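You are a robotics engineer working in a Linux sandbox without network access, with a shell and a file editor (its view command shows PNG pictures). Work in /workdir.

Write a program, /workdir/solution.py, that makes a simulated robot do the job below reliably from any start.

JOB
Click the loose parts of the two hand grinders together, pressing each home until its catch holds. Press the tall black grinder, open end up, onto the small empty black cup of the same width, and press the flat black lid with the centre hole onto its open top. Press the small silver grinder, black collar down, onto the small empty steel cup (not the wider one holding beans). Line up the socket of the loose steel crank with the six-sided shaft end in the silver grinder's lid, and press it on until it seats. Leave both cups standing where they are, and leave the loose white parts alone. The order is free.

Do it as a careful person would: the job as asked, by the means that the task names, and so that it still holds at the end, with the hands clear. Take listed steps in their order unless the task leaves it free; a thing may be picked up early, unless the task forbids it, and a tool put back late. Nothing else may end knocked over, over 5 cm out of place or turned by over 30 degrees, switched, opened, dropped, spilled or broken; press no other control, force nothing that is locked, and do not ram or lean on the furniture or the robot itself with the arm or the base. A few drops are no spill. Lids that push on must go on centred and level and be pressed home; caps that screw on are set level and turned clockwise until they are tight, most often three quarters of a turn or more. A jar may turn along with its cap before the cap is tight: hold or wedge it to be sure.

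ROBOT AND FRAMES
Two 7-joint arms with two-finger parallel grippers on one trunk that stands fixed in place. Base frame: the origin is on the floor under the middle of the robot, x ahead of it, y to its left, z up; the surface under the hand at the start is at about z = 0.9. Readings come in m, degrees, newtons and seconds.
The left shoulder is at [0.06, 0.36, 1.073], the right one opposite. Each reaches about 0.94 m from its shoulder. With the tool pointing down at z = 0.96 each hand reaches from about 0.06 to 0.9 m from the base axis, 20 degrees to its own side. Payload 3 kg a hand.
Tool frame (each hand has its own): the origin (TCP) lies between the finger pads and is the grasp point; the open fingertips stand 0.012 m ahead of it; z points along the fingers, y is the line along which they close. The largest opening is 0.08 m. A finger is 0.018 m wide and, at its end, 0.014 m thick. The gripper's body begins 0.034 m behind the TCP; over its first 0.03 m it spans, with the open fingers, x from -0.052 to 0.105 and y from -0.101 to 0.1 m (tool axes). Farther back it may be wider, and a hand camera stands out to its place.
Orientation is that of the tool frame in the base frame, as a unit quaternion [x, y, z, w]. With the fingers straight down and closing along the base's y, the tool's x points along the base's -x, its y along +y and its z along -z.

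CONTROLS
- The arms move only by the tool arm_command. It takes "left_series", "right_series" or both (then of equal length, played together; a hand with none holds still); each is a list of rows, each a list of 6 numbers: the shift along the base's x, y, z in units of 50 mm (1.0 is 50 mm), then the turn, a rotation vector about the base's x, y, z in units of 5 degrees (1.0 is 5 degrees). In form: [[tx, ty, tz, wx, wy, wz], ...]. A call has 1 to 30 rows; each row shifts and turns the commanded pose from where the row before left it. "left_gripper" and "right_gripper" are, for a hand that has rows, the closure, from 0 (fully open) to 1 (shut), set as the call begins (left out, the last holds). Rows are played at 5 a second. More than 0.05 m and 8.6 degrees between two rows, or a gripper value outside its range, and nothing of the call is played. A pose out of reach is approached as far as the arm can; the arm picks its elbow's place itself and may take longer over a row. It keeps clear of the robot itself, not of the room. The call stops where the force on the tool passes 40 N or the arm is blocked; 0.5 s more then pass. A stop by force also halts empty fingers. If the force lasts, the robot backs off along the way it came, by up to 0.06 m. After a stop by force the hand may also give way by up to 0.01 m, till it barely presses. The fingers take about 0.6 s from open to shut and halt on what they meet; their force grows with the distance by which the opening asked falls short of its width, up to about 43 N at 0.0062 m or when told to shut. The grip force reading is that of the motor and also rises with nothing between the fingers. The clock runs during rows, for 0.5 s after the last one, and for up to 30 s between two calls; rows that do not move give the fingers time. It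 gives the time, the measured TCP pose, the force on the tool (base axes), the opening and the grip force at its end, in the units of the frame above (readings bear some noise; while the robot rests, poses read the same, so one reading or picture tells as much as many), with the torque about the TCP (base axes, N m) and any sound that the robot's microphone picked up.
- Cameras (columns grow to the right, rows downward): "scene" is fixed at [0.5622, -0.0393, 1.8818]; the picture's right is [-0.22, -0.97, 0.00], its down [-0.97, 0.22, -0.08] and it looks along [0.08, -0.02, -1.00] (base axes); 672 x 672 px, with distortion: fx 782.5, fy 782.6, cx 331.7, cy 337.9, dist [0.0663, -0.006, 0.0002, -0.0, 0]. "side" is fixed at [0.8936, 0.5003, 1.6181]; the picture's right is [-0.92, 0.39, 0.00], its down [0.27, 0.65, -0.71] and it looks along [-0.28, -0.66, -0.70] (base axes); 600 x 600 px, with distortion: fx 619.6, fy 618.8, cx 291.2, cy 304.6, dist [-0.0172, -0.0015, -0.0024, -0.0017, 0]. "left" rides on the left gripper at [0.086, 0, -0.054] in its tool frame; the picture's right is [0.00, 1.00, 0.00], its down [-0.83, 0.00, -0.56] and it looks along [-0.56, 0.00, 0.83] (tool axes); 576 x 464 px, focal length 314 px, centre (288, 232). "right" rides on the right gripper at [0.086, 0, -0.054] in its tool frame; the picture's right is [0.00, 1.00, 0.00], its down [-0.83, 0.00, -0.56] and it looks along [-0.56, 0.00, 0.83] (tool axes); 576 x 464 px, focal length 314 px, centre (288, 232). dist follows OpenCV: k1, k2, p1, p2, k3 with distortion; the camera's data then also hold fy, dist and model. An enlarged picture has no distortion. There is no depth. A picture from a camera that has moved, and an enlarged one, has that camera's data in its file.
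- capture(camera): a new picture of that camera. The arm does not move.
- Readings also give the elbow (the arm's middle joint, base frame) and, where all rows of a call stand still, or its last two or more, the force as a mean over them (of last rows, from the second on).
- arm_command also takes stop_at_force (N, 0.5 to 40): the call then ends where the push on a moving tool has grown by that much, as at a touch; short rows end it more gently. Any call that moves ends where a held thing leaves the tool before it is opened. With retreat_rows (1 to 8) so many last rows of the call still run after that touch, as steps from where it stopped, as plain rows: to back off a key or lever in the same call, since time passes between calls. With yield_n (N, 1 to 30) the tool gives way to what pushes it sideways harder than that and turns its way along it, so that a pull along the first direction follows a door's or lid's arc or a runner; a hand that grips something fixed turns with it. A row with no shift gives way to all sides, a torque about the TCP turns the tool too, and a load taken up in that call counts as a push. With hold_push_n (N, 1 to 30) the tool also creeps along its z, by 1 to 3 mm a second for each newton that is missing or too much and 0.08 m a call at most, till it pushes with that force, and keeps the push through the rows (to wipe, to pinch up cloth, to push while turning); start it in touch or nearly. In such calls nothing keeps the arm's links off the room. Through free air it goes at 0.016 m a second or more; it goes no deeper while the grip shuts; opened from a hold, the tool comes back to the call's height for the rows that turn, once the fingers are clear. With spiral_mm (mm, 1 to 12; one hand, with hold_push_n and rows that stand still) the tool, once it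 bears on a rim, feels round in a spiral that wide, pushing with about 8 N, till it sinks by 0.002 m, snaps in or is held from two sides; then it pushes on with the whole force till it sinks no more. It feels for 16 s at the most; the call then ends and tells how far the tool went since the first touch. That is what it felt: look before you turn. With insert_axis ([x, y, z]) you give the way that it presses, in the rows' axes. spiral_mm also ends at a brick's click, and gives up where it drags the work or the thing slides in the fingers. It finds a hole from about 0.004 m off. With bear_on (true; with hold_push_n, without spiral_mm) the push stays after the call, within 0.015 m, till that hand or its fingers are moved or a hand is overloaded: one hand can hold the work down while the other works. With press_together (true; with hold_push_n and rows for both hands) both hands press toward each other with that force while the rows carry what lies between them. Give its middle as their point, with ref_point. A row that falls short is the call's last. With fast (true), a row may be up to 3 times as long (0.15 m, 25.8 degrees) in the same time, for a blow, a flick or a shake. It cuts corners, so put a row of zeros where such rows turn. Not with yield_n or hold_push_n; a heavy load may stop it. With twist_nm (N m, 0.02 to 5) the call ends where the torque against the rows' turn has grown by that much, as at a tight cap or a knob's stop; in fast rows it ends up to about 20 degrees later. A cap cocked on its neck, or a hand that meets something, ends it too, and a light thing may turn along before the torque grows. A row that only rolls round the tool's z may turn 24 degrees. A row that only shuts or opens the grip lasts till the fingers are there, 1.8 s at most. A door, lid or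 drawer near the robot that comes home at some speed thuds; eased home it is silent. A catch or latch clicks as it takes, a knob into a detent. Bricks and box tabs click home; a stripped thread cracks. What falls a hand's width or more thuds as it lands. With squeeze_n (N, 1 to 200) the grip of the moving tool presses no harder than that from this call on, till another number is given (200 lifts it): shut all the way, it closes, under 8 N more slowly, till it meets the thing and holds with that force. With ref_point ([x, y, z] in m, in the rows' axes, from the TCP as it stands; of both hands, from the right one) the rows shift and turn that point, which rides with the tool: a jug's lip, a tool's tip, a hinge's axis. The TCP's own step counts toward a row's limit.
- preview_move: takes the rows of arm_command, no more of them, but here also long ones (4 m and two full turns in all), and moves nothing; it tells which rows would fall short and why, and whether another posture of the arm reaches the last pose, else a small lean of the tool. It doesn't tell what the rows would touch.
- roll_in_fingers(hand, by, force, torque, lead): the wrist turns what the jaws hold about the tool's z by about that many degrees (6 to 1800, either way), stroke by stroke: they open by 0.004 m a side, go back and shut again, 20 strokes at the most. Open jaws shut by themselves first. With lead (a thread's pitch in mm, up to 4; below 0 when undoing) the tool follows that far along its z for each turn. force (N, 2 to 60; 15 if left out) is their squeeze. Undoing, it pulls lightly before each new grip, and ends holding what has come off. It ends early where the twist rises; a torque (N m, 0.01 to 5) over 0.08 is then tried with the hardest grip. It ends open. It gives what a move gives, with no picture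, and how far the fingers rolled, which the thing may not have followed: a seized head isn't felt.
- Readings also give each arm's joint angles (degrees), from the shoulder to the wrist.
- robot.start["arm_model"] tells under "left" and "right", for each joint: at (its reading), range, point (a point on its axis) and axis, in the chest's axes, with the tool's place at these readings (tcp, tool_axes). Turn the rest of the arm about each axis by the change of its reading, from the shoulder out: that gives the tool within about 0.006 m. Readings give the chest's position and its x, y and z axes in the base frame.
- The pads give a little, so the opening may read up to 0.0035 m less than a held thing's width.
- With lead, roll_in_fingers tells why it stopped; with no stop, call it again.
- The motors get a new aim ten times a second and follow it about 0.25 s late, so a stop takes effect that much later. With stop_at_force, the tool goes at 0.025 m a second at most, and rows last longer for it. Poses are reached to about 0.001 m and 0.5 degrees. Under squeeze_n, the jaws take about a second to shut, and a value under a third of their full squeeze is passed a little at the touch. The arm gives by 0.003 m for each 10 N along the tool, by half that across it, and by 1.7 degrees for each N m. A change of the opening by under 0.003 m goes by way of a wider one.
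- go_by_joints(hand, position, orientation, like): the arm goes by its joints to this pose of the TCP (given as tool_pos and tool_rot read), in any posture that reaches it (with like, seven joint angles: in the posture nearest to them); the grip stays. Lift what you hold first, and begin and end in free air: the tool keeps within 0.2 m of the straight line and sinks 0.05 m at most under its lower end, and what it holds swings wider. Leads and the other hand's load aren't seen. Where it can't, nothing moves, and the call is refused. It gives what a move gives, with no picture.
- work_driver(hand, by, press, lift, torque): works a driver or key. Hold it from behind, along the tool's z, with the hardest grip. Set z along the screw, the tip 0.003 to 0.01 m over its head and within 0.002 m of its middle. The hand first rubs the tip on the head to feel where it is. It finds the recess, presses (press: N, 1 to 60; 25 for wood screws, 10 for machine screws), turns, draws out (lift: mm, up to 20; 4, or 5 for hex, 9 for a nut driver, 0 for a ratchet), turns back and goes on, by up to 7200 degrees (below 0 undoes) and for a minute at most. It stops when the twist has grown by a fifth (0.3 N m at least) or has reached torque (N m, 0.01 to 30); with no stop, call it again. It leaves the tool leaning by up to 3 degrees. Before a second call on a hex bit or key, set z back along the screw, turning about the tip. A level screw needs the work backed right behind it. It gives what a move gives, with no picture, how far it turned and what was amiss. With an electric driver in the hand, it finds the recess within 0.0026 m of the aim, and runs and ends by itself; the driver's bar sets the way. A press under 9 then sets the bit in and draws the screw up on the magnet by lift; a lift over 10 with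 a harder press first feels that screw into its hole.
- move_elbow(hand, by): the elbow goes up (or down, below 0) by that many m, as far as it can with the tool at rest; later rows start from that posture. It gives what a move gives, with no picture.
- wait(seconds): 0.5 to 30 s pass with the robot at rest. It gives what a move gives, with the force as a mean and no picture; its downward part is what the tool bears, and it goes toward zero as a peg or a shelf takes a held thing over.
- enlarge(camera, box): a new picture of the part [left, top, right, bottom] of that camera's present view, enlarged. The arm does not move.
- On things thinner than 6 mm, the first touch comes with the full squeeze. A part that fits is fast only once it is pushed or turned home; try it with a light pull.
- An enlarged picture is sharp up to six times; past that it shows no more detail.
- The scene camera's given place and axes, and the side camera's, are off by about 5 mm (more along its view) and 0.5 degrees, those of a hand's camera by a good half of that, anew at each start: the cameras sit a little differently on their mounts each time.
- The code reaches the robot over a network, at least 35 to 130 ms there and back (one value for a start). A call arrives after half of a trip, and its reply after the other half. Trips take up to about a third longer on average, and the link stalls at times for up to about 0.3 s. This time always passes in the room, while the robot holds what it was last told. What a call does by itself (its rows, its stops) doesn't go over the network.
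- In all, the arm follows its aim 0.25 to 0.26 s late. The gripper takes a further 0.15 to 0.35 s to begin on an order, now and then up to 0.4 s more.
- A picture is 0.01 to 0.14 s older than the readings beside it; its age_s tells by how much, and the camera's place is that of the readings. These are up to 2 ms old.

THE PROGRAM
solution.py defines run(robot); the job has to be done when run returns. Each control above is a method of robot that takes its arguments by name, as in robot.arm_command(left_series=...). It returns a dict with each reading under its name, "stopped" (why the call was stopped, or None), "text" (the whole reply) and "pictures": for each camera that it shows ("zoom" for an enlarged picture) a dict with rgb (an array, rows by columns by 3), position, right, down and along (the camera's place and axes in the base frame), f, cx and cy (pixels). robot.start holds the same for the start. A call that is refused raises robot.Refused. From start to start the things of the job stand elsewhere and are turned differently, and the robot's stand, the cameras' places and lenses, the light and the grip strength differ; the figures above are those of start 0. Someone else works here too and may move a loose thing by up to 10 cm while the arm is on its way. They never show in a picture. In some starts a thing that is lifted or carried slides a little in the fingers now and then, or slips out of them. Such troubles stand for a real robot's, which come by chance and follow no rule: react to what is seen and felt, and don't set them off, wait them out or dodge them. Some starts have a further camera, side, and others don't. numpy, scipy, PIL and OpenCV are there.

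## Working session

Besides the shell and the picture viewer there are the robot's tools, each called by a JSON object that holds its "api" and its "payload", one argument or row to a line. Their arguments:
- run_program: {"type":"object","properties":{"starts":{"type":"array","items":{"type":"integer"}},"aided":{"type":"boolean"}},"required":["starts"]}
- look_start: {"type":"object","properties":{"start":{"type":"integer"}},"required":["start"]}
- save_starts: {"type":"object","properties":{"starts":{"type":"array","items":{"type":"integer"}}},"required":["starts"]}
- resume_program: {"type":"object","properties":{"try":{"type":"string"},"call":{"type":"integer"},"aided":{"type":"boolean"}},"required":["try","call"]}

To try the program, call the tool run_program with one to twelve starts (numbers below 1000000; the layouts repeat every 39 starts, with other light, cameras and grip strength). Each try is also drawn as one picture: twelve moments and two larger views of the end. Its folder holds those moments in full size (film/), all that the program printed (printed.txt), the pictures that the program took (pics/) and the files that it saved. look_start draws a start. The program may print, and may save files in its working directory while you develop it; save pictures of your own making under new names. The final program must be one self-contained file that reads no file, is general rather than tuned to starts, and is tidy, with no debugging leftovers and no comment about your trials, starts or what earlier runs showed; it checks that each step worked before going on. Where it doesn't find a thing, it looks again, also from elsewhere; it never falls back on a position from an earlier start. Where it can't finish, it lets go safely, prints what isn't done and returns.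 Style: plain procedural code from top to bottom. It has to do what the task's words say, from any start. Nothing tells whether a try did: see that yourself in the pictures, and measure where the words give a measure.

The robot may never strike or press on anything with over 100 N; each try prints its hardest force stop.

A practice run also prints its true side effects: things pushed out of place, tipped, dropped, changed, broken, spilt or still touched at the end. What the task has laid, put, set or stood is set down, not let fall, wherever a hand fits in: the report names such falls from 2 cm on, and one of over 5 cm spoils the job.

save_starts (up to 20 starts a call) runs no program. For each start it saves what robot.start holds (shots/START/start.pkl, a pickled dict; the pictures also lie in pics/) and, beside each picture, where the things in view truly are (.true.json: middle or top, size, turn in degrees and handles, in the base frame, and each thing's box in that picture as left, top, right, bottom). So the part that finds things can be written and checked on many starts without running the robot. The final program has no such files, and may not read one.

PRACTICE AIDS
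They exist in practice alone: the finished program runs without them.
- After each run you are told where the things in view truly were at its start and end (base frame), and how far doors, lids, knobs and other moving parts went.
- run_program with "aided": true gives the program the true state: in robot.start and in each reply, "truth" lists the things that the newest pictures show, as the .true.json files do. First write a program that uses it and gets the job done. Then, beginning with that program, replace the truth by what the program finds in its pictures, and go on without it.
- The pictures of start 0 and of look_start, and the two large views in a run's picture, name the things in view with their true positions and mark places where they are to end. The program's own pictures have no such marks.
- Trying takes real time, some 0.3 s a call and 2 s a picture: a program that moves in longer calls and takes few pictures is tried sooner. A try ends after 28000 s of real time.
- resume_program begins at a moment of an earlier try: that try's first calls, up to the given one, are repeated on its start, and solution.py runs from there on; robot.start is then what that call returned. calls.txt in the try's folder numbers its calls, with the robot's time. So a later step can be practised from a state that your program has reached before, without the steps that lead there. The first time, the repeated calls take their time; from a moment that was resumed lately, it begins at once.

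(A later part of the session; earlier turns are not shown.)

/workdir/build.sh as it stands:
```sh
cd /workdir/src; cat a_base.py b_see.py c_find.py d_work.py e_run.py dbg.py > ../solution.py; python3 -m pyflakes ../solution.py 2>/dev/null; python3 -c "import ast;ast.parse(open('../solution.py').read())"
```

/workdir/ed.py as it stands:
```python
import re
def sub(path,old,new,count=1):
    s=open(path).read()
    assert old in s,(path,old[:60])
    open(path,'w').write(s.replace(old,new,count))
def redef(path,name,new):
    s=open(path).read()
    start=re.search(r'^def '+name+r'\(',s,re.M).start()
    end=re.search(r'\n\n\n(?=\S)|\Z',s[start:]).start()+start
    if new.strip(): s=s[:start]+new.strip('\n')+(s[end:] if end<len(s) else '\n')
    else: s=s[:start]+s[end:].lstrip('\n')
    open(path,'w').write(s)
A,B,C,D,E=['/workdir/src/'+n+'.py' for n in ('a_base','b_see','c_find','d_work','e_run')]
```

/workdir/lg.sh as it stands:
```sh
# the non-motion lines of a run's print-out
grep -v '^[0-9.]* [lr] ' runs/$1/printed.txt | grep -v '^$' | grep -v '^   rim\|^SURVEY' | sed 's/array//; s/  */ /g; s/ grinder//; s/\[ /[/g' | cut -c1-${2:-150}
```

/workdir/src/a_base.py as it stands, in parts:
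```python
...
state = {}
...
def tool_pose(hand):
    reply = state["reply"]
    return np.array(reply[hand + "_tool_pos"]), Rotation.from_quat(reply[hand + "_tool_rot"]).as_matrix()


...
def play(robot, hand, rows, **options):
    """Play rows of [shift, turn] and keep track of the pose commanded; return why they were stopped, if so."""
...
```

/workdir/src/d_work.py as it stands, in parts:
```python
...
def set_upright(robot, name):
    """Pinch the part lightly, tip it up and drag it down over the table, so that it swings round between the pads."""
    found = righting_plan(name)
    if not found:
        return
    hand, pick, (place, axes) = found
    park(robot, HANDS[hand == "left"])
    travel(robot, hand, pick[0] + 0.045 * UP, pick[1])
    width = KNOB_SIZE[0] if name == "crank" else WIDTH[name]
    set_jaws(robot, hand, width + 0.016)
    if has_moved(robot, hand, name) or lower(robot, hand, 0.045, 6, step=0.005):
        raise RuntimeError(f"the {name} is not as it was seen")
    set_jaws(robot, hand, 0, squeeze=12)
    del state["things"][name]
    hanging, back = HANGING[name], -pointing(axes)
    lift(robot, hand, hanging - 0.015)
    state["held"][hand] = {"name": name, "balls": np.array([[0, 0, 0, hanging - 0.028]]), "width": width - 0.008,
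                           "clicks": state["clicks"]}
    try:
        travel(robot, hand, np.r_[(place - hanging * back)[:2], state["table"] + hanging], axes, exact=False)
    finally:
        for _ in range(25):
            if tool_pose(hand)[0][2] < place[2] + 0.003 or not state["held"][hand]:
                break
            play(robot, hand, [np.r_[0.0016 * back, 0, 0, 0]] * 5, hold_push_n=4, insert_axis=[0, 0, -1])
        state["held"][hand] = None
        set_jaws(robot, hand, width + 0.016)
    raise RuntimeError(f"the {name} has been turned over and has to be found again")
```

```bash
cd /workdir; sh lg.sh 061_start97 | head -30; grep -a -A26 "lying crank" runs/061_start97/printed.txt | head -30 | cut -c1-110
```

```text
 found lid [0.642 0.174 1.061] 0.4 0.69
 found silver [0.638 -0.388 1.036] 0.48 1.33
 cal right silver [636.81 -390.62 1035.61 23.2 5.24 -0.85 -0.94 1.92 -0.73 -2.68] 0.321
 lying crank 18 [730.37 -373.08 907.24] (np.float64(-37.2), [0.04, 1.0, 0.02]) 0.57 [0.53 0.53 0.52 0.23 0.23 0.22 0.22]
 again crank 20 [-0.04 0.11 0.05] 0.7 0.7 0.62
setback: the crank has been turned over and has to be found again
ERR the crank has been turned over and has to be found again
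 found lid [0.64 0.174 1.061] 0.52 0.69
 found silver [0.638 -0.39 1.036] 0.55 1.29
 lying crank 31 [772.64 -341.23 915.23] (np.float64(94.9), [-0.2, 0.0, 0.98]) 0.77 [0.76 0.75 0.75 0.32 0.3 0.3 0.29]
PLAN crank right 0 3 3 None
 top silver [636.68 -390.57 1035.41 23.22] 0.076
 shaft -29.5 0.73 []
 lying crank 35 [772.4 -341.09 915.27] (np.float64(95.1), [-0.2, 0.0, 0.98]) 0.73 [0.73 0.72 0.72]
 again crank 37 [-0.43 0.43 -0.79] 0.1 0.74 0.45
 grip crank 38 tip [0.25 0.24 -0.15] turn [0.1 0.3 -0. ] 0.65 0.37 []
 grip crank 39 tip [0.61 0.04 -0.62] turn [0.1 0.8 -0.1] 0.59 0.55 []
 again silver 40 [0.27 0.06 0. ] 0.0 0.68 0.47
FEEL crank [-0. -0. 0.] [0.8 -0.8 9. ]
FEEL crank [0.1 -0.1 0. ] [0.5 0.2 9.3]
FEEL crank [0.1 -0.2 0. ] [-0.6 -0.7 9.3]
FEEL crank [0.1 -0.2 0. ] [0. 0.1 2.1]
PRESS 8 [638.9 -389. 1048.3] 0
LEFT crank [0.2 0.3 2.1]
PRESS 12 [637.2 -391. 1052.8] 1
HOME crank [0.5 -0.4 1.4] True
the crank has clicked onto the silver
DONE crank
END set() 1 1 
   lying crank 18 [ 730.37 -373.08  907.24] (np.float64(-37.2), [0.04, 1.0, 0.02]) 0.57 [0.53 0.53 0.52 0.23 0
586.8 r 0.7874 -0.4531 0.9604 [ 52.6   0.  -24.7] F 0.4 -0.4 -0.8 T -0.01 -0.01 -0.03 g 0.0795 e [ 0.2  2.  -0
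588.8 r 0.7873 -0.4531 0.9606 [ 52.6   0.  -24.7] F -0.7 0.3 -0.6 T 0.02 0.0 0.0 g 0.0436 e [0.  1.2 0. ] J -1
   again crank 20 [-0.04  0.11  0.05] 0.7 0.7 0.62
592.1 r 0.7864 -0.4544 0.915 [ 52.6   0.  -24.7] F 0.0 -0.2 1.0 T 0.03 0.04 -0.05 g 0.0436 e [-0.9 -0.1 -0.6] 
594.7 r 0.7872 -0.4537 0.9151 [ 52.6   0.  -24.7] F 0.2 0.3 0.0 T 0.0 0.01 0.03 g 0.0276 e [-0.1  0.6 -0.5] J 
597.9 r 0.7864 -0.4546 1.0235 [ 52.6   0.  -24.7] F -1.1 0.9 -0.1 T -0.01 0.01 0.0 g 0.0275 e [-0.9 -0.3 -0.1]
601.3 r 0.7876 -0.4342 1.021 [95.7 -0.1 30.2] F -0.3 0.0 -0.4 T 0.01 0.02 0.02 g 0.0275 e [-0.1 -1.1 -2. ] J -
602.9 r 0.7869 -0.4259 1.0123 [95.7 -0.1 30.2] F -0.1 1.0 -0.9 T 0.02 -0.01 0.03 g 0.0275 e [ 0.1 -0.3 -9.9] J
604.5 r 0.7856 -0.4178 1.0042 [95.7 -0.1 30.2] F 0.5 -0.9 0.0 T 0.0 0.04 -0.02 g 0.0275 e [-0.5  0.1 -8.1] J -
606.1 r 0.7844 -0.4105 0.9962 [95.7 -0.  30.3] F 0.6 0.2 0.4 T -0.06 -0.02 0.0 g 0.0275 e [-0.4 -0.7 -8. ] J -
607.7 r 0.7838 -0.402 0.9929 [95.8 -0.1 30.4] F 0.1 -0.4 1.3 T -0.1 -0.01 0.02 g 0.0275 e [ 0.2  0.5 -3.3] J -
609.3 r 0.7831 -0.3942 0.9886 [95.8 -0.  30.5] F -0.4 -1.0 0.9 T -0.07 0.04 -0.01 g 0.0276 e [ 0.1 -0.2 -4.3] 
610.9 r 0.7814 -0.3859 0.9855 [95.8 -0.1 30.4] F -0.6 0.5 0.6 T -0.1 0.0 -0.03 g 0.0276 e [-0.9  0.3 -3.1] J -
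612.5 r 0.781 -0.378 0.9815 [95.8 -0.1 30.4] F 0.3 0.9 0.9 T -0.12 -0.01 0.01 g 0.0276 e [ 0.4 -0.1 -4. ] J -1
614.1 r 0.7802 -0.37 0.9767 [95.8 -0.  30.5] F 1.4 0.4 -0.2 T -0.09 -0.01 0.0 g 0.0276 e [ 0.   0.  -4.8] J -1
615.9 r 0.7792 -0.3618 0.9717 [95.8 -0.1 30.4] F -0.2 -0.1 0.5 T -0.1 0.0 0.01 g 0.0276 e [-0.2  0.2 -5. ] J -
617.5 r 0.7778 -0.3542 0.9674 [95.8 -0.  30.3] F 0.1 0.8 -0.9 T -0.04 0.02 0.01 g 0.0276 e [-0.6 -0.4 -4.3] J 
619.1 r 0.777 -0.3463 0.9613 [95.8 -0.1 30.4] F 0.1 -0.1 0.6 T -0.06 0.0 -0.01 g 0.0276 e [ 0.  -0.1 -6.1] J -
620.7 r 0.776 -0.3382 0.9542 [95.8 -0.1 30.4] F 0.4 -0.3 0.2 T -0.09 -0.02 -0.03 g 0.0276 e [-0.2  0.1 -7.1] J
622.3 r 0.775 -0.3302 0.9467 [95.8 -0.1 30.4] F -0.3 -0.8 0.7 T -0.08 -0.01 0.02 g 0.0276 e [-0.2  0.  -7.5] J
623.9 r 0.774 -0.3224 0.9395 [95.7 -0.  30.3] F 0.1 -0.6 1.0 T -0.08 0.02 0.0 g 0.0276 e [-0.2 -0.2 -7.2] J -1
625.5 r 0.773 -0.3141 0.9308 [95.8 -0.1 30.4] F -0.4 -0.2 0.9 T -0.11 -0.01 0.04 g 0.0276 e [-0.2  0.3 -8.7] J
627.1 r 0.7719 -0.3067 0.9297 [95.7 -0.1 30.4] F 0.7 -0.8 4.3 T -0.06 -0.04 0.03 g 0.0276 e [-0.3 -0.6 -1.1] J
628.7 r 0.7713 -0.2986 0.9295 [96.  -0.3 30.5] F 0.0 -1.3 3.9 T -0.01 -0.06 0.01 g 0.0276 e [ 0.2  0.1 -0.2] J
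630.3 r 0.7697 -0.2904 0.9296 [96.2 -0.3 30.4] F -0.8 -0.1 4.3 T -0.04 -0.03 -0.03 g 0.0276 e [-0.8  0.2  0.1]
631.9 r 0.7689 -0.2828 0.9297 [96.1 -0.2 30.6] F 0.1 -2.1 5.9 T -0.07 0.01 -0.01 g 0.0276 e [ 0.  -0.4  0.1] J
--
   lying crank 31 [ 772.64 -341.23  915.23] (np.float64(94.9), [-0.2, 0.0, 0.98]) 0.77 [0.76 0.75 0.75 0.32 0.
PLAN crank right 0 3 3 None
```

```bash
cd /workdir; python3 - <<'E'
from ed import *
sub(D,'''        for _ in range(25):
            if tool_pose(hand)[0][2] < place[2] + 0.003 or not state["held"][hand]:
                break
            play(robot, hand, [np.r_[0.0016 * back, 0, 0, 0]] * 5, hold_push_n=4, insert_axis=[0, 0, -1])
''','''        for _ in range(25 if state["held"][hand] else 0):
            before = tool_pose(hand)[0][2] - place[2]
            play(robot, hand, [np.r_[0.0016 * back, 0, 0, 0]] * 5, hold_push_n=4, insert_axis=[0, 0, -1])
            above = tool_pose(hand)[0][2] - place[2]
            if above < 0.003 or before - 0.001 < above < 0.01:
                break
''')
E
sh build.sh
```

```text
(no output)
```

{"api": "run_program", "payload": {
  "starts": [102,103,104,117,118,119,120,121,122,123,124,125]
}}

```text
start 102: the program ran to its end; ended at 448 s after 206 calls; force stops 0; side effects: none; picture: runs/062_start102/film.png
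truly, at the start (base frame, m): tall grinder catch cup middle [0.67, 0.101, 0.926], turned -86.0 degrees; tall coffee grinder middle [0.76, -0.04, 0.973], turned 90.0 degrees; small grinder catch cup middle [0.795, -0.211, 0.926], turned 124.0 degrees; small grinder hex drive middle [0.74, -0.3, 0.998], turned 90.0 degrees; small grinder lid middle [0.74, -0.3, 1.0], turned 90.0 degrees; small coffee grinder middle [0.74, -0.3, 0.961], turned 90.0 degrees; small grinder crank handle middle [0.61, -0.181, 0.902], turned 90.0 degrees; plunger middle [0.649, 0.405, 1.023], turned 110.0 degrees; small grinder crank knob middle [0.61, -0.13, 0.923], turned to -0.0 degrees (shut 0.0, open 360.0); tall grinder lid middle [0.72, 0.23, 0.906], turned 90.0 degrees; tall grinder shaft middle [0.76, -0.04, 0.957], turned to -0.0 degrees (shut 0.0, open 360.0); glass succulent planter middle [0.64, -0.61, 0.942], turned 90.0 degrees; coffee press middle [0.64, 0.43, 0.986], turned 110.0 degrees
truly, at the end (base frame, m): tall grinder catch cup middle [0.671, 0.101, 0.926], turned -85.0 degrees; tall coffee grinder middle [0.671, 0.101, 1.002], turned 103.0 degrees; small grinder catch cup middle [0.795, -0.211, 0.926], turned 124.0 degrees; small grinder hex drive middle [0.795, -0.211, 1.027], turned 102.0 degrees; plunger middle [0.649, 0.405, 1.023], turned 110.0 degrees; coffee press middle [0.64, 0.43, 0.986], turned 110.0 degrees; tall grinder lid middle [0.671, 0.101, 1.054], turned 150.0 degrees
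truly, parts that move: small grinder crank knob turns from 0 (shut) to 360 (open) degrees: -0 at the start, -0 to -0 on the way, 0 at the end; tall grinder shaft turns from 0 (shut) to 360 (open) degrees: -0 at the start, -0 to -0 on the way, 0 at the end; small grinder shaft turns from 0 (shut) to 360 (open) degrees: -0 at the start, -0 to -0 on the way, -0 at the end; tall grinder burr spring slides from 0 (shut) to 2 (open) mm: 0 at the start, 0 to 0 on the way, 0 at the end

start 103: the program ran to its end; ended at 484 s after 236 calls; force stops 0; side effects: none; picture: runs/062_start103/film.png
truly, at the start (base frame, m): tall grinder catch cup middle [0.809, 0.149, 0.926], turned 100.0 degrees; tall coffee grinder middle [0.76, 0.06, 0.973], turned 90.0 degrees; small grinder catch cup middle [0.646, -0.24, 0.926], turned -47.0 degrees; small grinder hex drive middle [0.74, -0.2, 0.998], turned 90.0 degrees; small grinder lid middle [0.74, -0.2, 1.0], turned 90.0 degrees; small grinder crank handle middle [0.61, -0.081, 0.902], turned 90.0 degrees; small grinder crank knob middle [0.61, -0.03, 0.923], turned to -0.0 degrees (shut 0.0, open 360.0); small coffee grinder middle [0.74, -0.2, 0.961], turned 90.0 degrees; plunger middle [0.649, 0.505, 1.023], turned 110.0 degrees; tall grinder lid middle [0.72, 0.33, 0.906], turned 90.0 degrees; coffee press middle [0.64, 0.53, 0.986], turned 110.0 degrees; tall grinder shaft middle [0.76, 0.06, 0.957], turned to -0.0 degrees (shut 0.0, open 360.0); glass succulent planter middle [0.64, -0.51, 0.942], turned 90.0 degrees; tall grinder ring burr middle [0.76, 0.06, 0.918], turned 90.0 degrees
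truly, at the end (base frame, m): tall grinder catch cup middle [0.808, 0.148, 0.926], turned 100.0 degrees; tall coffee grinder middle [0.808, 0.148, 1.002], turned 102.0 degrees; small grinder catch cup middle [0.646, -0.239, 0.926], turned -47.0 degrees; small grinder hex drive middle [0.646, -0.239, 1.027], turned 90.0 degrees; plunger middle [0.649, 0.505, 1.023], turned 110.0 degrees; small grinder lid middle [0.646, -0.239, 1.03], turned 90.0 degrees; small coffee grinder middle [0.646, -0.239, 0.99], turned 90.0 degrees; small grinder crank handle middle [0.688, -0.215, 1.037], turned 30.0 degrees; coffee press middle [0.64, 0.53, 0.986], turned 110.0 degrees; small grinder crank knob middle [0.729, -0.192, 1.067], turned to 0.0 degrees (shut 0.0, open 360.0); glass succulent planter middle [0.64, -0.51, 0.942], turned 90.0 degrees
truly, parts that move: small grinder crank knob turns from 0 (shut) to 360 (open) degrees: -0 at the start, -0 to -0 on the way, 0 at the end; tall grinder shaft turns from 0 (shut) to 360 (open) degrees: -0 at the start, -0 to -0 on the way, 0 at the end; tall grinder burr spring slides from 0 (shut) to 2 (open) mm: 0 at the start, 0 to 0 on the way, 0 at the end

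start 104: the program ran to its end; ended at 1489 s after 578 calls; force stops 0; side effects: none; picture: runs/062_start104/film.png
truly, at the start (base frame, m): tall grinder catch cup middle [0.749, 0.157, 0.926], turned -65.0 degrees; tall coffee grinder middle [0.81, 0.06, 0.973], turned 90.0 degrees; small grinder catch cup middle [0.679, 0.046, 0.926], turned 145.0 degrees; small grinder hex drive middle [0.79, -0.2, 0.998], turned 90.0 degrees; small grinder lid middle [0.79, -0.2, 1.0], turned 90.0 degrees; small coffee grinder middle [0.79, -0.2, 0.961], turned 90.0 degrees; plunger middle [0.699, 0.505, 1.023], turned 110.0 degrees; small grinder crank handle middle [0.66, -0.081, 0.902], turned 90.0 degrees; glass succulent planter middle [0.69, -0.51, 0.942], turned 90.0 degrees; small grinder crank knob middle [0.66, -0.03, 0.923], turned to -0.0 degrees (shut 0.0, open 360.0); coffee press middle [0.69, 0.53, 0.986], turned 110.0 degrees; tall grinder lid middle [0.77, 0.33, 0.906], turned 90.0 degrees; tall grinder shaft middle [0.81, 0.06, 0.957], turned to -0.0 degrees (shut 0.0, open 360.0); tall grinder ring burr middle [0.81, 0.06, 0.918], turned 90.0 degrees; tall grinder cone burr middle [0.81, 0.06, 0.918], turned 90.0 degrees
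truly, at the end (base frame, m): tall grinder catch cup middle [0.707, 0.109, 0.926], turned -66.0 degrees; tall coffee grinder middle [0.81, 0.06, 0.973], turned 90.0 degrees; small grinder catch cup middle [0.679, 0.046, 0.926], turned 145.0 degrees; small grinder hex drive middle [0.679, 0.047, 1.027], turned 126.0 degrees; plunger middle [0.699, 0.505, 1.023], turned 110.0 degrees; small grinder crank knob middle [0.718, 0.133, 1.067], turned to -0.1 degrees (shut 0.0, open 360.0)
truly, parts that move: small grinder crank knob turns from 0 (shut) to 360 (open) degrees: -0 at the start, -0.1 to -0 on the way, -0.1 at the end; tall grinder shaft turns from 0 (shut) to 360 (open) degrees: -0 at the start, -0 to -0 on the way, -0 at the end; small grinder shaft turns from 0 (shut) to 360 (open) degrees: -0 at the start, -0 to -0 on the way, -0 at the end

start 117: the program ran to its end; ended at 497 s after 246 calls; force stops 0; side effects: none; picture: runs/062_start117/film.png
truly, at the start (base frame, m): tall grinder catch cup middle [0.684, 0.136, 0.926], turned -163.0 degrees; tall coffee grinder middle [0.81, -0.04, 0.973], turned 90.0 degrees; small grinder catch cup middle [0.723, -0.033, 0.926], turned 100.0 degrees; small grinder hex drive middle [0.79, -0.3, 0.998], turned 90.0 degrees; plunger middle [0.699, 0.405, 1.023], turned 110.0 degrees; coffee press middle [0.69, 0.43, 0.986], turned 110.0 degrees; tall grinder lid middle [0.77, 0.23, 0.906], turned 90.0 degrees; small grinder crank handle middle [0.66, -0.181, 0.902], turned 90.0 degrees; small grinder lid middle [0.79, -0.3, 1.0], turned 90.0 degrees; small grinder crank knob middle [0.66, -0.13, 0.923], turned to -0.0 degrees (shut 0.0, open 360.0); small coffee grinder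 middle [0.79, -0.3, 0.961], turned 90.0 degrees; tall grinder shaft middle [0.81, -0.04, 0.957], turned to -0.0 degrees (shut 0.0, open 360.0)
truly, at the end (base frame, m): tall grinder catch cup middle [0.684, 0.136, 0.926], turned -163.0 degrees; tall coffee grinder middle [0.684, 0.136, 1.002], turned 102.0 degrees; small grinder catch cup middle [0.723, -0.033, 0.926], turned 100.0 degrees; small grinder hex drive middle [0.723, -0.033, 1.027], turned 103.0 degrees; plunger middle [0.699, 0.405, 1.023], turned 110.0 degrees; tall grinder lid middle [0.684, 0.136, 1.055], turned 90.0 degrees; coffee press middle [0.69, 0.43, 0.986], turned 110.0 degrees
truly, parts that move: small grinder crank knob turns from 0 (shut) to 360 (open) degrees: -0 at the start, -0.1 to -0 on the way, -0.1 at the end; tall grinder shaft turns from 0 (shut) to 360 (open) degrees: -0 at the start, -0 to -0 on the way, 0 at the end; small grinder shaft turns from 0 (shut) to 360 (open) degrees: -0 at the start, -0 to -0 on the way, -0 at the end; tall grinder burr spring slides from 0 (shut) to 2 (open) mm: 0 at the start, 0 to 0 on the way, 0 at the end

start 118: the program ran to its end; ended at 574 s after 259 calls; force stops 0; side effects: none; picture: runs/062_start118/film.png
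truly, at the start (base frame, m): tall grinder catch cup middle [0.67, 0.304, 0.926], turned -69.0 degrees; tall coffee grinder middle [0.81, 0.01, 0.973], turned 90.0 degrees; small grinder catch cup middle [0.698, -0.343, 0.926], turned 19.0 degrees; small grinder hex drive middle [0.79, -0.25, 0.998], turned 90.0 degrees; small grinder lid middle [0.79, -0.25, 1.0], turned 90.0 degrees; small coffee grinder middle [0.79, -0.25, 0.961], turned 90.0 degrees; small grinder crank handle middle [0.66, -0.131, 0.902], turned 90.0 degrees; small grinder crank knob middle [0.66, -0.08, 0.923], turned to -0.0 degrees (shut 0.0, open 360.0); glass succulent planter middle [0.69, -0.56, 0.942], turned 90.0 degrees; plunger middle [0.699, 0.455, 1.023], turned 110.0 degrees; tall grinder shaft middle [0.81, 0.01, 0.957], turned to -0.0 degrees (shut 0.0, open 360.0); tall grinder lid middle [0.77, 0.28, 0.906], turned 90.0 degrees; tall grinder ring burr middle [0.81, 0.01, 0.918], turned 90.0 degrees; tall grinder cone burr middle [0.81, 0.01, 0.918], turned 90.0 degrees; coffee press middle [0.69, 0.48, 0.986], turned 110.0 degrees
truly, at the end (base frame, m): tall grinder catch cup middle [0.67, 0.305, 0.926], turned -69.0 degrees; tall coffee grinder middle [0.67, 0.305, 1.002], turned 138.0 degrees; small grinder catch cup middle [0.741, -0.372, 0.926], turned 20.0 degrees; small grinder hex drive middle [0.741, -0.372, 1.027], turned 85.0 degrees; tall grinder lid middle [0.67, 0.305, 1.054], turned 114.0 degrees; plunger middle [0.699, 0.455, 1.023], turned 110.0 degrees; tall grinder shaft middle [0.67, 0.305, 0.987], turned to -0.0 degrees (shut 0.0, open 360.0); small grinder lid middle [0.741, -0.372, 1.03], turned 102.0 degrees; coffee press middle [0.69, 0.48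, 0.986], turned 110.0 degrees; small coffee grinder middle [0.741, -0.372, 0.99], turned 102.0 degrees
truly, parts that move: small grinder crank knob turns from 0 (shut) to 360 (open) degrees: -0 at the start, -0.2 to -0 on the way, -0.2 at the end; tall grinder shaft turns from 0 (shut) to 360 (open) degrees: -0 at the start, -0 to -0 on the way, -0 at the end; kitchen scale tare button slides from 0 (shut) to 2 (open) mm: -0 at the start, -0 to -0 on the way, -0 at the end; tall grinder burr spring slides from 0 (shut) to 2 (open) mm: 0 at the start, 0 to 0 on the way, 0 at the end

start 119: the program ran to its end; ended at 434 s after 200 calls; force stops 0; side effects: none; picture: runs/062_start119/film.png
truly, at the start (base frame, m): tall grinder catch cup middle [0.894, 0.157, 0.926], turned -88.0 degrees; tall coffee grinder middle [0.76, 0.06, 0.973], turned 90.0 degrees; small grinder catch cup middle [0.881, -0.245, 0.926], turned -164.0 degrees; small grinder hex drive middle [0.74, -0.2, 0.998], turned 90.0 degrees; tall grinder shaft middle [0.76, 0.06, 0.957], turned to -0.0 degrees (shut 0.0, open 360.0); small grinder lid middle [0.74, -0.2, 1.0], turned 90.0 degrees; small grinder crank knob middle [0.61, -0.03, 0.923], turned to -0.0 degrees (shut 0.0, open 360.0); tall grinder ring burr middle [0.76, 0.06, 0.918], turned 90.0 degrees; small grinder crank handle middle [0.61, -0.081, 0.902], turned 90.0 degrees; small coffee grinder middle [0.74, -0.2, 0.961], turned 90.0 degrees; plunger middle [0.649, 0.505, 1.023], turned 110.0 degrees; tall grinder lid middle [0.72, 0.33, 0.906], turned 90.0 degrees; glass succulent planter middle [0.64, -0.51, 0.942], turned 90.0 degrees
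truly, at the end (base frame, m): tall grinder catch cup middle [0.893, 0.157, 0.926], turned -88.0 degrees; tall coffee grinder middle [0.893, 0.157, 1.002], turned 90.0 degrees; small grinder catch cup middle [0.881, -0.245, 0.926], turned -164.0 degrees; small grinder hex drive middle [0.881, -0.245, 1.027], turned 90.0 degrees; plunger middle [0.649, 0.505, 1.023], turned 110.0 degrees; coffee press middle [0.64, 0.53, 0.986], turned 110.0 degrees; glass succulent planter middle [0.64, -0.51, 0.942], turned 90.0 degrees
truly, parts that move: tall grinder shaft turns from 0 (shut) to 360 (open) degrees: -0 at the start, -0 to -0 on the way, 0 at the end; small grinder crank knob turns from 0 (shut) to 360 (open) degrees: -0 at the start, -0 to 0.1 on the way, 0.1 at the end; kitchen scale tare button slides from 0 (shut) to 2 (open) mm: -0 at the start, -0 to -0 on the way, -0 at the end; small grinder shaft turns from 0 (shut) to 360 (open) degrees: -0 at the start, -0 to 0.1 on the way, 0.1 at the end; tall grinder burr spring slides from 0 (shut) to 2 (open) mm: 0 at the start, 0 to 0 on the way, 0 at the end

start 120: the program ran to its end; ended at 504 s after 251 calls; force stops 0; side effects: none; picture: runs/062_start120/film.png
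truly, at the start (base frame, m): tall grinder catch cup middle [0.786, 0.103, 0.926], turned 44.0 degrees; tall coffee grinder middle [0.76, 0.01, 0.973], turned 90.0 degrees; small grinder catch cup middle [0.694, -0.333, 0.926], turned 87.0 degrees; small grinder hex drive middle [0.74, -0.25, 0.998], turned 90.0 degrees; small grinder lid middle [0.74, -0.25, 1.0], turned 90.0 degrees; plunger middle [0.649, 0.455, 1.023], turned 110.0 degrees; small coffee grinder middle [0.74, -0.25, 0.961], turned 90.0 degrees; glass succulent planter middle [0.64, -0.56, 0.942], turned 90.0 degrees; small grinder crank handle middle [0.61, -0.131, 0.902], turned 90.0 degrees; small grinder crank knob middle [0.61, -0.08, 0.923], turned to -0.0 degrees (shut 0.0, open 360.0); tall grinder lid middle [0.72, 0.28, 0.906], turned 90.0 degrees; coffee press middle [0.64, 0.48, 0.986], turned 110.0 degrees; tall grinder shaft middle [0.76, 0.01, 0.957], turned to -0.0 degrees (shut 0.0, open 360.0)
truly, at the end (base frame, m): tall grinder catch cup middle [0.786, 0.103, 0.926], turned 44.0 degrees; tall coffee grinder middle [0.786, 0.103, 1.002], turned 90.0 degrees; small grinder catch cup middle [0.695, -0.333, 0.926], turned 87.0 degrees; small grinder hex drive middle [0.695, -0.333, 1.027], turned 78.0 degrees; plunger middle [0.649, 0.455, 1.023], turned 110.0 degrees; small grinder lid middle [0.695, -0.333, 1.03], turned 78.0 degrees; coffee press middle [0.64, 0.48, 0.986], turned 110.0 degrees; small coffee grinder middle [0.695, -0.333, 0.99], turned 78.0 degrees; small grinder crank handle middle [0.741, -0.318, 1.037], turned 19.0 degrees
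truly, parts that move: small grinder crank knob turns from 0 (shut) to 360 (open) degrees: -0 at the start, -0.1 to -0 on the way, -0.1 at the end; tall grinder shaft turns from 0 (shut) to 360 (open) degrees: -0 at the start, -0 to -0 on the way, 0 at the end; kitchen scale tare button slides from 0 (shut) to 2 (open) mm: -0 at the start, -0 to -0 on the way, -0 at the end; small grinder shaft turns from 0 (shut) to 360 (open) degrees: -0 at the start, -0 to -0 on the way, -0 at the end

start 121: the program ran to its end; ended at 576 s after 254 calls; force stops 0; side effects: none; picture: runs/062_start121/film.png
truly, at the start (base frame, m): tall grinder catch cup middle [0.758, 0.186, 0.926], turned 44.0 degrees; tall coffee grinder middle [0.76, 0.01, 0.973], turned 90.0 degrees; small grinder catch cup middle [0.891, -0.283, 0.926], turned -32.0 degrees; small grinder hex drive middle [0.74, -0.25, 0.998], turned 90.0 degrees; small grinder lid middle [0.74, -0.25, 1.0], turned 90.0 degrees; small coffee grinder middle [0.74, -0.25, 0.961], turned 90.0 degrees; tall grinder shaft middle [0.76, 0.01, 0.957], turned to -0.0 degrees (shut 0.0, open 360.0); plunger middle [0.649, 0.455, 1.023], turned 110.0 degrees; small grinder crank handle middle [0.61, -0.131, 0.902], turned 90.0 degrees; tall grinder lid middle [0.72, 0.28, 0.906], turned 90.0 degrees; small grinder crank knob middle [0.61, -0.08, 0.923], turned to -0.0 degrees (shut 0.0, open 360.0); coffee press middle [0.64, 0.48, 0.986], turned 110.0 degrees; glass succulent planter middle [0.64, -0.56, 0.942], turned 90.0 degrees
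truly, at the end (base frame, m): tall grinder catch cup middle [0.727, 0.114, 0.926], turned 58.0 degrees; tall coffee grinder middle [0.727, 0.114, 1.002], turned 102.0 degrees; small grinder catch cup middle [0.891, -0.283, 0.926], turned -32.0 degrees; small grinder hex drive middle [0.891, -0.283, 1.027], turned 90.0 degrees; plunger middle [0.649, 0.455, 1.023], turned 110.0 degrees; coffee press middle [0.64, 0.48, 0.986], turned 110.0 degrees
truly, parts that move: tall grinder shaft turns from 0 (shut) to 360 (open) degrees: -0 at the start, -0 to -0 on the way, -0 at the end; small grinder crank knob turns from 0 (shut) to 360 (open) degrees: -0 at the start, -0 to 0.2 on the way, 0.2 at the end; kitchen scale tare button slides from 0 (shut) to 2 (open) mm: -0 at the start, -0 to -0 on the way, -0 at the end; small grinder shaft turns from 0 (shut) to 360 (open) degrees: -0 at the start, -0 to -0 on the way, -0 at the end

start 122: the program ran to its end; ended at 690 s after 339 calls; force stops 0; side effects: none; picture: runs/062_start122/film.png
truly, at the start (base frame, m): tall grinder catch cup middle [0.805, 0.278, 0.926], turned -154.0 degrees; tall coffee grinder middle [0.76, 0.06, 0.973], turned 90.0 degrees; small grinder catch cup middle [0.81, -0.278, 0.926], turned 0.0 degrees; small grinder hex drive middle [0.74, -0.2, 0.998], turned 90.0 degrees; small grinder lid middle [0.74, -0.2, 1.0], turned 90.0 degrees; small coffee grinder middle [0.74, -0.2, 0.961], turned 90.0 degrees; plunger middle [0.649, 0.505, 1.023], turned 110.0 degrees; tall grinder lid middle [0.72, 0.33, 0.906], turned 90.0 degrees; small grinder crank handle middle [0.61, -0.081, 0.902], turned 90.0 degrees; small grinder crank knob middle [0.61, -0.03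, 0.923], turned to -0.0 degrees (shut 0.0, open 360.0); coffee press middle [0.64, 0.53, 0.986], turned 110.0 degrees; tall grinder shaft middle [0.76, 0.06, 0.957], turned to -0.0 degrees (shut 0.0, open 360.0); tall grinder ring burr middle [0.76, 0.06, 0.918], turned 90.0 degrees; glass succulent planter middle [0.64, -0.51, 0.942], turned 90.0 degrees
truly, at the end (base frame, m): tall grinder catch cup middle [0.805, 0.278, 0.926], turned -154.0 degrees; tall coffee grinder middle [0.805, 0.278, 1.002], turned 102.0 degrees; small grinder catch cup middle [0.81, -0.278, 0.926], turned 0.0 degrees; small grinder hex drive middle [0.81, -0.278, 1.027], turned 73.0 degrees; plunger middle [0.649, 0.505, 1.023], turned 110.0 degrees; coffee press middle [0.64, 0.53, 0.986], turned 110.0 degrees; glass succulent planter middle [0.64, -0.51, 0.942], turned 90.0 degrees
truly, parts that move: small grinder crank knob turns from 0 (shut) to 360 (open) degrees: -0 at the start, -0 to 0.1 on the way, -0 at the end; tall grinder shaft turns from 0 (shut) to 360 (open) degrees: -0 at the start, -0 to -0 on the way, 0 at the end; kitchen scale tare button slides from 0 (shut) to 2 (open) mm: -0 at the start, -0 to -0 on the way, -0 at the end

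start 123: the program ran to its end; ended at 488 s after 236 calls; force stops 0; side effects: none; picture: runs/062_start123/film.png
truly, at the start (base frame, m): tall grinder catch cup middle [0.678, 0.114, 0.926], turned 131.0 degrees; tall coffee grinder middle [0.71, 0.01, 0.973], turned 90.0 degrees; small grinder catch cup middle [0.614, -0.041, 0.926], turned -116.0 degrees; small grinder hex drive middle [0.69, -0.25, 0.998], turned 90.0 degrees; small grinder lid middle [0.69, -0.25, 1.0], turned 90.0 degrees; plunger middle [0.599, 0.455, 1.023], turned 110.0 degrees; small coffee grinder middle [0.69, -0.25, 0.961], turned 90.0 degrees; tall grinder lid middle [0.67, 0.28, 0.906], turned 90.0 degrees; small grinder crank handle middle [0.56, -0.131, 0.902], turned 90.0 degrees; coffee press middle [0.59, 0.48, 0.986], turned 110.0 degrees; glass succulent planter middle [0.59, -0.56, 0.942], turned 90.0 degrees; tall grinder shaft middle [0.71, 0.01, 0.957], turned to -0.0 degrees (shut 0.0, open 360.0); small grinder crank knob middle [0.56, -0.08, 0.923], turned to -0.0 degrees (shut 0.0, open 360.0)
truly, at the end (base frame, m): tall grinder catch cup middle [0.678, 0.114, 0.926], turned 131.0 degrees; tall coffee grinder middle [0.678, 0.114, 1.002], turned 90.0 degrees; small grinder catch cup middle [0.614, -0.041, 0.926], turned -116.0 degrees; small grinder hex drive middle [0.614, -0.041, 1.027], turned 102.0 degrees; plunger middle [0.599, 0.455, 1.023], turned 110.0 degrees; coffee press middle [0.59, 0.48, 0.986], turned 110.0 degrees; glass succulent planter middle [0.59, -0.56, 0.942], turned 90.0 degrees; tall grinder lid middle [0.678, 0.114, 1.054], turned 90.0 degrees; small grinder lid middle [0.614, -0.041, 1.03], turned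 102.0 degrees
truly, parts that move: tall grinder shaft turns from 0 (shut) to 360 (open) degrees: -0 at the start, -0 to -0 on the way, 0 at the end; small grinder crank knob turns from 0 (shut) to 360 (open) degrees: -0 at the start, -0.2 to -0 on the way, -0.2 at the end; kitchen scale tare button slides from 0 (shut) to 2 (open) mm: -0 at the start, -0 to -0 on the way, -0 at the end; small grinder shaft turns from 0 (shut) to 360 (open) degrees: -0 at the start, -0 to -0 on the way, -0 at the end

start 124: the program ran to its end; ended at 518 s after 244 calls; force stops 0; side effects: none; picture: runs/062_start124/film.png
truly, at the start (base frame, m): tall grinder catch cup middle [0.733, 0.101, 0.926], turned -56.0 degrees; tall coffee grinder middle [0.81, 0.01, 0.973], turned 90.0 degrees; small grinder catch cup middle [0.67, -0.317, 0.926], turned -87.0 degrees; small grinder hex drive middle [0.79, -0.25, 0.998], turned 90.0 degrees; small grinder lid middle [0.79, -0.25, 1.0], turned 90.0 degrees; small grinder crank handle middle [0.66, -0.131, 0.902], turned 90.0 degrees; plunger middle [0.699, 0.455, 1.023], turned 110.0 degrees; small coffee grinder middle [0.79, -0.25, 0.961], turned 90.0 degrees; small grinder crank knob middle [0.66, -0.08, 0.923], turned to -0.0 degrees (shut 0.0, open 360.0); tall grinder lid middle [0.77, 0.28, 0.906], turned 90.0 degrees; tall grinder shaft middle [0.81, 0.01, 0.957], turned to -0.0 degrees (shut 0.0, open 360.0); coffee press middle [0.69, 0.48, 0.986], turned 110.0 degrees; tall grinder ring burr middle [0.81, 0.01, 0.918], turned 90.0 degrees; tall grinder cone burr middle [0.81, 0.01, 0.918], turned 90.0 degrees; glass succulent planter middle [0.69, -0.56, 0.942], turned 90.0 degrees
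truly, at the end (base frame, m): tall grinder catch cup middle [0.733, 0.101, 0.926], turned -56.0 degrees; tall coffee grinder middle [0.733, 0.101, 1.002], turned 78.0 degrees; small grinder catch cup middle [0.724, -0.325, 0.926], turned -87.0 degrees; small grinder hex drive middle [0.725, -0.325, 1.027], turned 78.0 degrees; plunger middle [0.699, 0.455, 1.023], turned 110.0 degrees; small grinder lid middle [0.725, -0.325, 1.03], turned 78.0 degrees; small coffee grinder middle [0.724, -0.325, 0.99], turned 78.0 degrees; coffee press middle [0.69, 0.48, 0.986], turned 110.0 degrees; small grinder crank handle middle [0.771, -0.312, 1.037], turned 16.0 degrees
truly, parts that move: small grinder crank knob turns from 0 (shut) to 360 (open) degrees: -0 at the start, -0 to -0 on the way, -0 at the end; tall grinder shaft turns from 0 (shut) to 360 (open) degrees: -0 at the start, -0 to -0 on the way, -0 at the end

start 125: the program ran to its end; ended at 616 s after 340 calls; force stops 0; side effects: none; picture: runs/062_start125/film.png
truly, at the start (base frame, m): tall grinder catch cup middle [0.782, 0.175, 0.926], turned -112.0 degrees; tall coffee grinder middle [0.71, -0.04, 0.973], turned 90.0 degrees; small grinder catch cup middle [0.79, -0.255, 0.926], turned 18.0 degrees; small grinder lid middle [0.69, -0.3, 1.0], turned 90.0 degrees; small coffee grinder middle [0.69, -0.3, 0.961], turned 90.0 degrees; tall grinder shaft middle [0.71, -0.04, 0.957], turned to -0.0 degrees (shut 0.0, open 360.0); tall grinder lid middle [0.67, 0.23, 0.906], turned 90.0 degrees; tall grinder ring burr middle [0.71, -0.04, 0.918], turned 90.0 degrees; tall grinder cone burr middle [0.71, -0.04, 0.918], turned 90.0 degrees; plunger middle [0.599,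 0.405, 1.023], turned 110.0 degrees; small grinder crank handle middle [0.56, -0.181, 0.902], turned 90.0 degrees; small grinder crank knob middle [0.56, -0.13, 0.923], turned to -0.0 degrees (shut 0.0, open 360.0); glass succulent planter middle [0.59, -0.61, 0.942], turned 90.0 degrees; coffee press middle [0.59, 0.43, 0.986], turned 110.0 degrees; small grinder click washer middle [0.825, -0.192, 0.902], turned 105.0 degrees; steel dosing cup middle [0.95, 0.12, 0.93], turned 90.0 degrees
truly, at the end (base frame, m): tall grinder catch cup middle [0.782, 0.175, 0.926], turned -112.0 degrees; tall coffee grinder middle [0.782, 0.175, 1.002], turned 114.0 degrees; small grinder catch cup middle [0.79, -0.255, 0.926], turned 18.0 degrees; small grinder hex drive middle [0.79, -0.255, 1.027], turned 88.0 degrees; plunger middle [0.599, 0.405, 1.023], turned 110.0 degrees; coffee press middle [0.59, 0.43, 0.986], turned 110.0 degrees
truly, parts that move: tall grinder shaft turns from 0 (shut) to 360 (open) degrees: -0 at the start, -0 to -0 on the way, -0 at the end; small grinder crank knob turns from 0 (shut) to 360 (open) degrees: -0 at the start, -0 to -0 on the way, -0 at the end; kitchen scale tare button slides from 0 (shut) to 2 (open) mm: -0 at the start, -0 to -0 on the way, -0 at the end; small grinder shaft turns from 0 (shut) to 360 (open) degrees: -0 at the start, -0 to -0 on the way, -0 at the end
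```

```bash
cd /workdir; for s in 102 103 104 117 118 119 120 121 122 123 124 125; do echo "== $s $(grep -ac 'has clicked' runs/062_start$s/printed.txt) $(grep -a '^setback\|^not done' runs/062_start$s/printed.txt | cut -c1-70 | uniq -c | tr '\n' ';' | tr -s ' ')"; done; sh lg.sh 062_start104 | grep -v '^ found\|^ERR' | head -70
```

```text
== 102 4 
== 103 4 
== 104 2  1 setback: the black cup is not where it was seen; 19 setback: no loose part can be reached; 1 not done: the black grinder is not on the black cup; 1 not done: the lid is not on the black grinder;
== 117 4 
== 118 4  1 setback: the steel cup is not where it was seen;
== 119 4 
== 120 4 
== 121 4  1 setback: the black cup is not where it was seen;
== 122 4  1 setback: the crank slipped out of the fingers;
== 123 4 
== 124 4  1 setback: the steel cup is not where it was seen;
== 125 4 
 cal right steel cup [679.01 45.96 951.72 23.36 -1.13 2.74 -0.53 -1.88 -3.3 5.39] 0.336
 lying crank 18 [659.8 -128.17 915.1 ] (np.float64(89.9), [-0.2, 0.0, 0.98]) 0.61 [0.61 0.6 0.59 0.32 0.32 0.26 0.26]
PLAN black left 25 10 26 None
 cal left steel cup [679.03 45.98 951.22 23.46 -0.83 -0.93 3.92 -0.77 -4.91 3.59] 0.293
setback: the black cup is not where it was seen
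 lying crank 38 [659.84 -128.47 915.4 ] (np.float64(90.0), [-0.2, 0.0, 0.98]) 0.61 [0.61 0.6 0.33 0.33 0.3 0.28 0.28]
PLAN silver right 5 23 1051 None
 top steel cup [679.19 46.11 951.63 23.44] 0.12
 top silver [790.03 -199.88 1006.16 23.23] 0.157
 again silver 44 [-0.17 -0.05 0.86] 0.0 0.67 0.48
 grip silver 45 tip [-0.17 -0.02 0.46] turn [-0.1 0.2 -0.1] 0.63 0.48 []
 grip silver 46 tip [-0.09 -0.1 0.02] turn [-0.1 0.1 0. ] 0.68 0.64 []
 grip silver 47 tip [-0.12 -0.1 0.1 ] turn [-0.1 0. 0. ] 0.66 0.63 []
 again steel cup 48 [-0.39 -0.36 0. ] 0.0 0.41 0.26
FEEL silver [-0. -0. 0.] [-0.1 0.3 0.1]
PRESS 12 [679.6 46.5 1009.4] 1
LEFT silver [0.1 0.3 0.2]
the silver has clicked onto the steel cup
DONE silver
PLAN crank right 10 7 1027 None
 top silver [678.69 46.35 1035.73 23.24] 0.16
 shaft 5.3 0.68 []
 lying crank 51 [660.08 -128.28 915.72] (np.float64(90.2), [-0.2, 0.0, 0.98]) 0.65 [0.64 0.64 0.64]
 again crank 53 [-0.18 0.33 -1.09] 0.1 0.71 0.49
 grip crank 54 tip [0.06 0.12 -0.26] turn [0.1 -0.4 -0.2] 0.69 0.41 []
 grip crank 55 tip [-1.78 0. -0.9 ] turn [0. 5. -0.1] 0.61 0.11 []
SLID
 grip crank 56 tip [-2.6 0.01 -0.01] turn [-0.1 4.6 0.1] 0.5 0.14 []
SLID
 grip crank 57 tip [-1.66 0.04 -0.21] turn [0.1 3.4 -0.2] 0.52 0.16 []
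SLID
 grip crank 58 tip [-1.7 -0.1 0.35] turn [-0.1 1.3 0. ] 0.53 0.45 []
SLID
 again silver 59 [-0.42 -0.82 0. ] 0.0 0.62 0.19
FEEL crank [-0. -0. 0.] [-0.1 0.2 2.1]
PRESS 8 [680.8 52.3 1051. ] 0
LEFT crank [-0.4 0.3 2.1]
PRESS 12 [680.2 50.4 1055.3] 1
HOME crank [0.1 1. 0.9] True
the crank has clicked onto the silver
DONE crank
setback: no loose part can be reached
setback: no loose part can be reached
setback: no loose part can be reached
setback: no loose part can be reached
setback: no loose part can be reached
setback: no loose part can be reached
setback: no loose part can be reached
setback: no loose part can be reached
setback: no loose part can be reached
setback: no loose part can be reached
setback: no loose part can be reached
setback: no loose part can be reached
setback: no loose part can be reached
setback: no loose part can be reached
setback: no loose part can be reached
setback: no loose part can be reached
setback: no loose part can be reached
setback: no loose part can be reached
setback: no loose part can be reached
not done: the black is not on the black cup
not done: the lid is not on the black
END {'lid', 'black'} 20 2 
```

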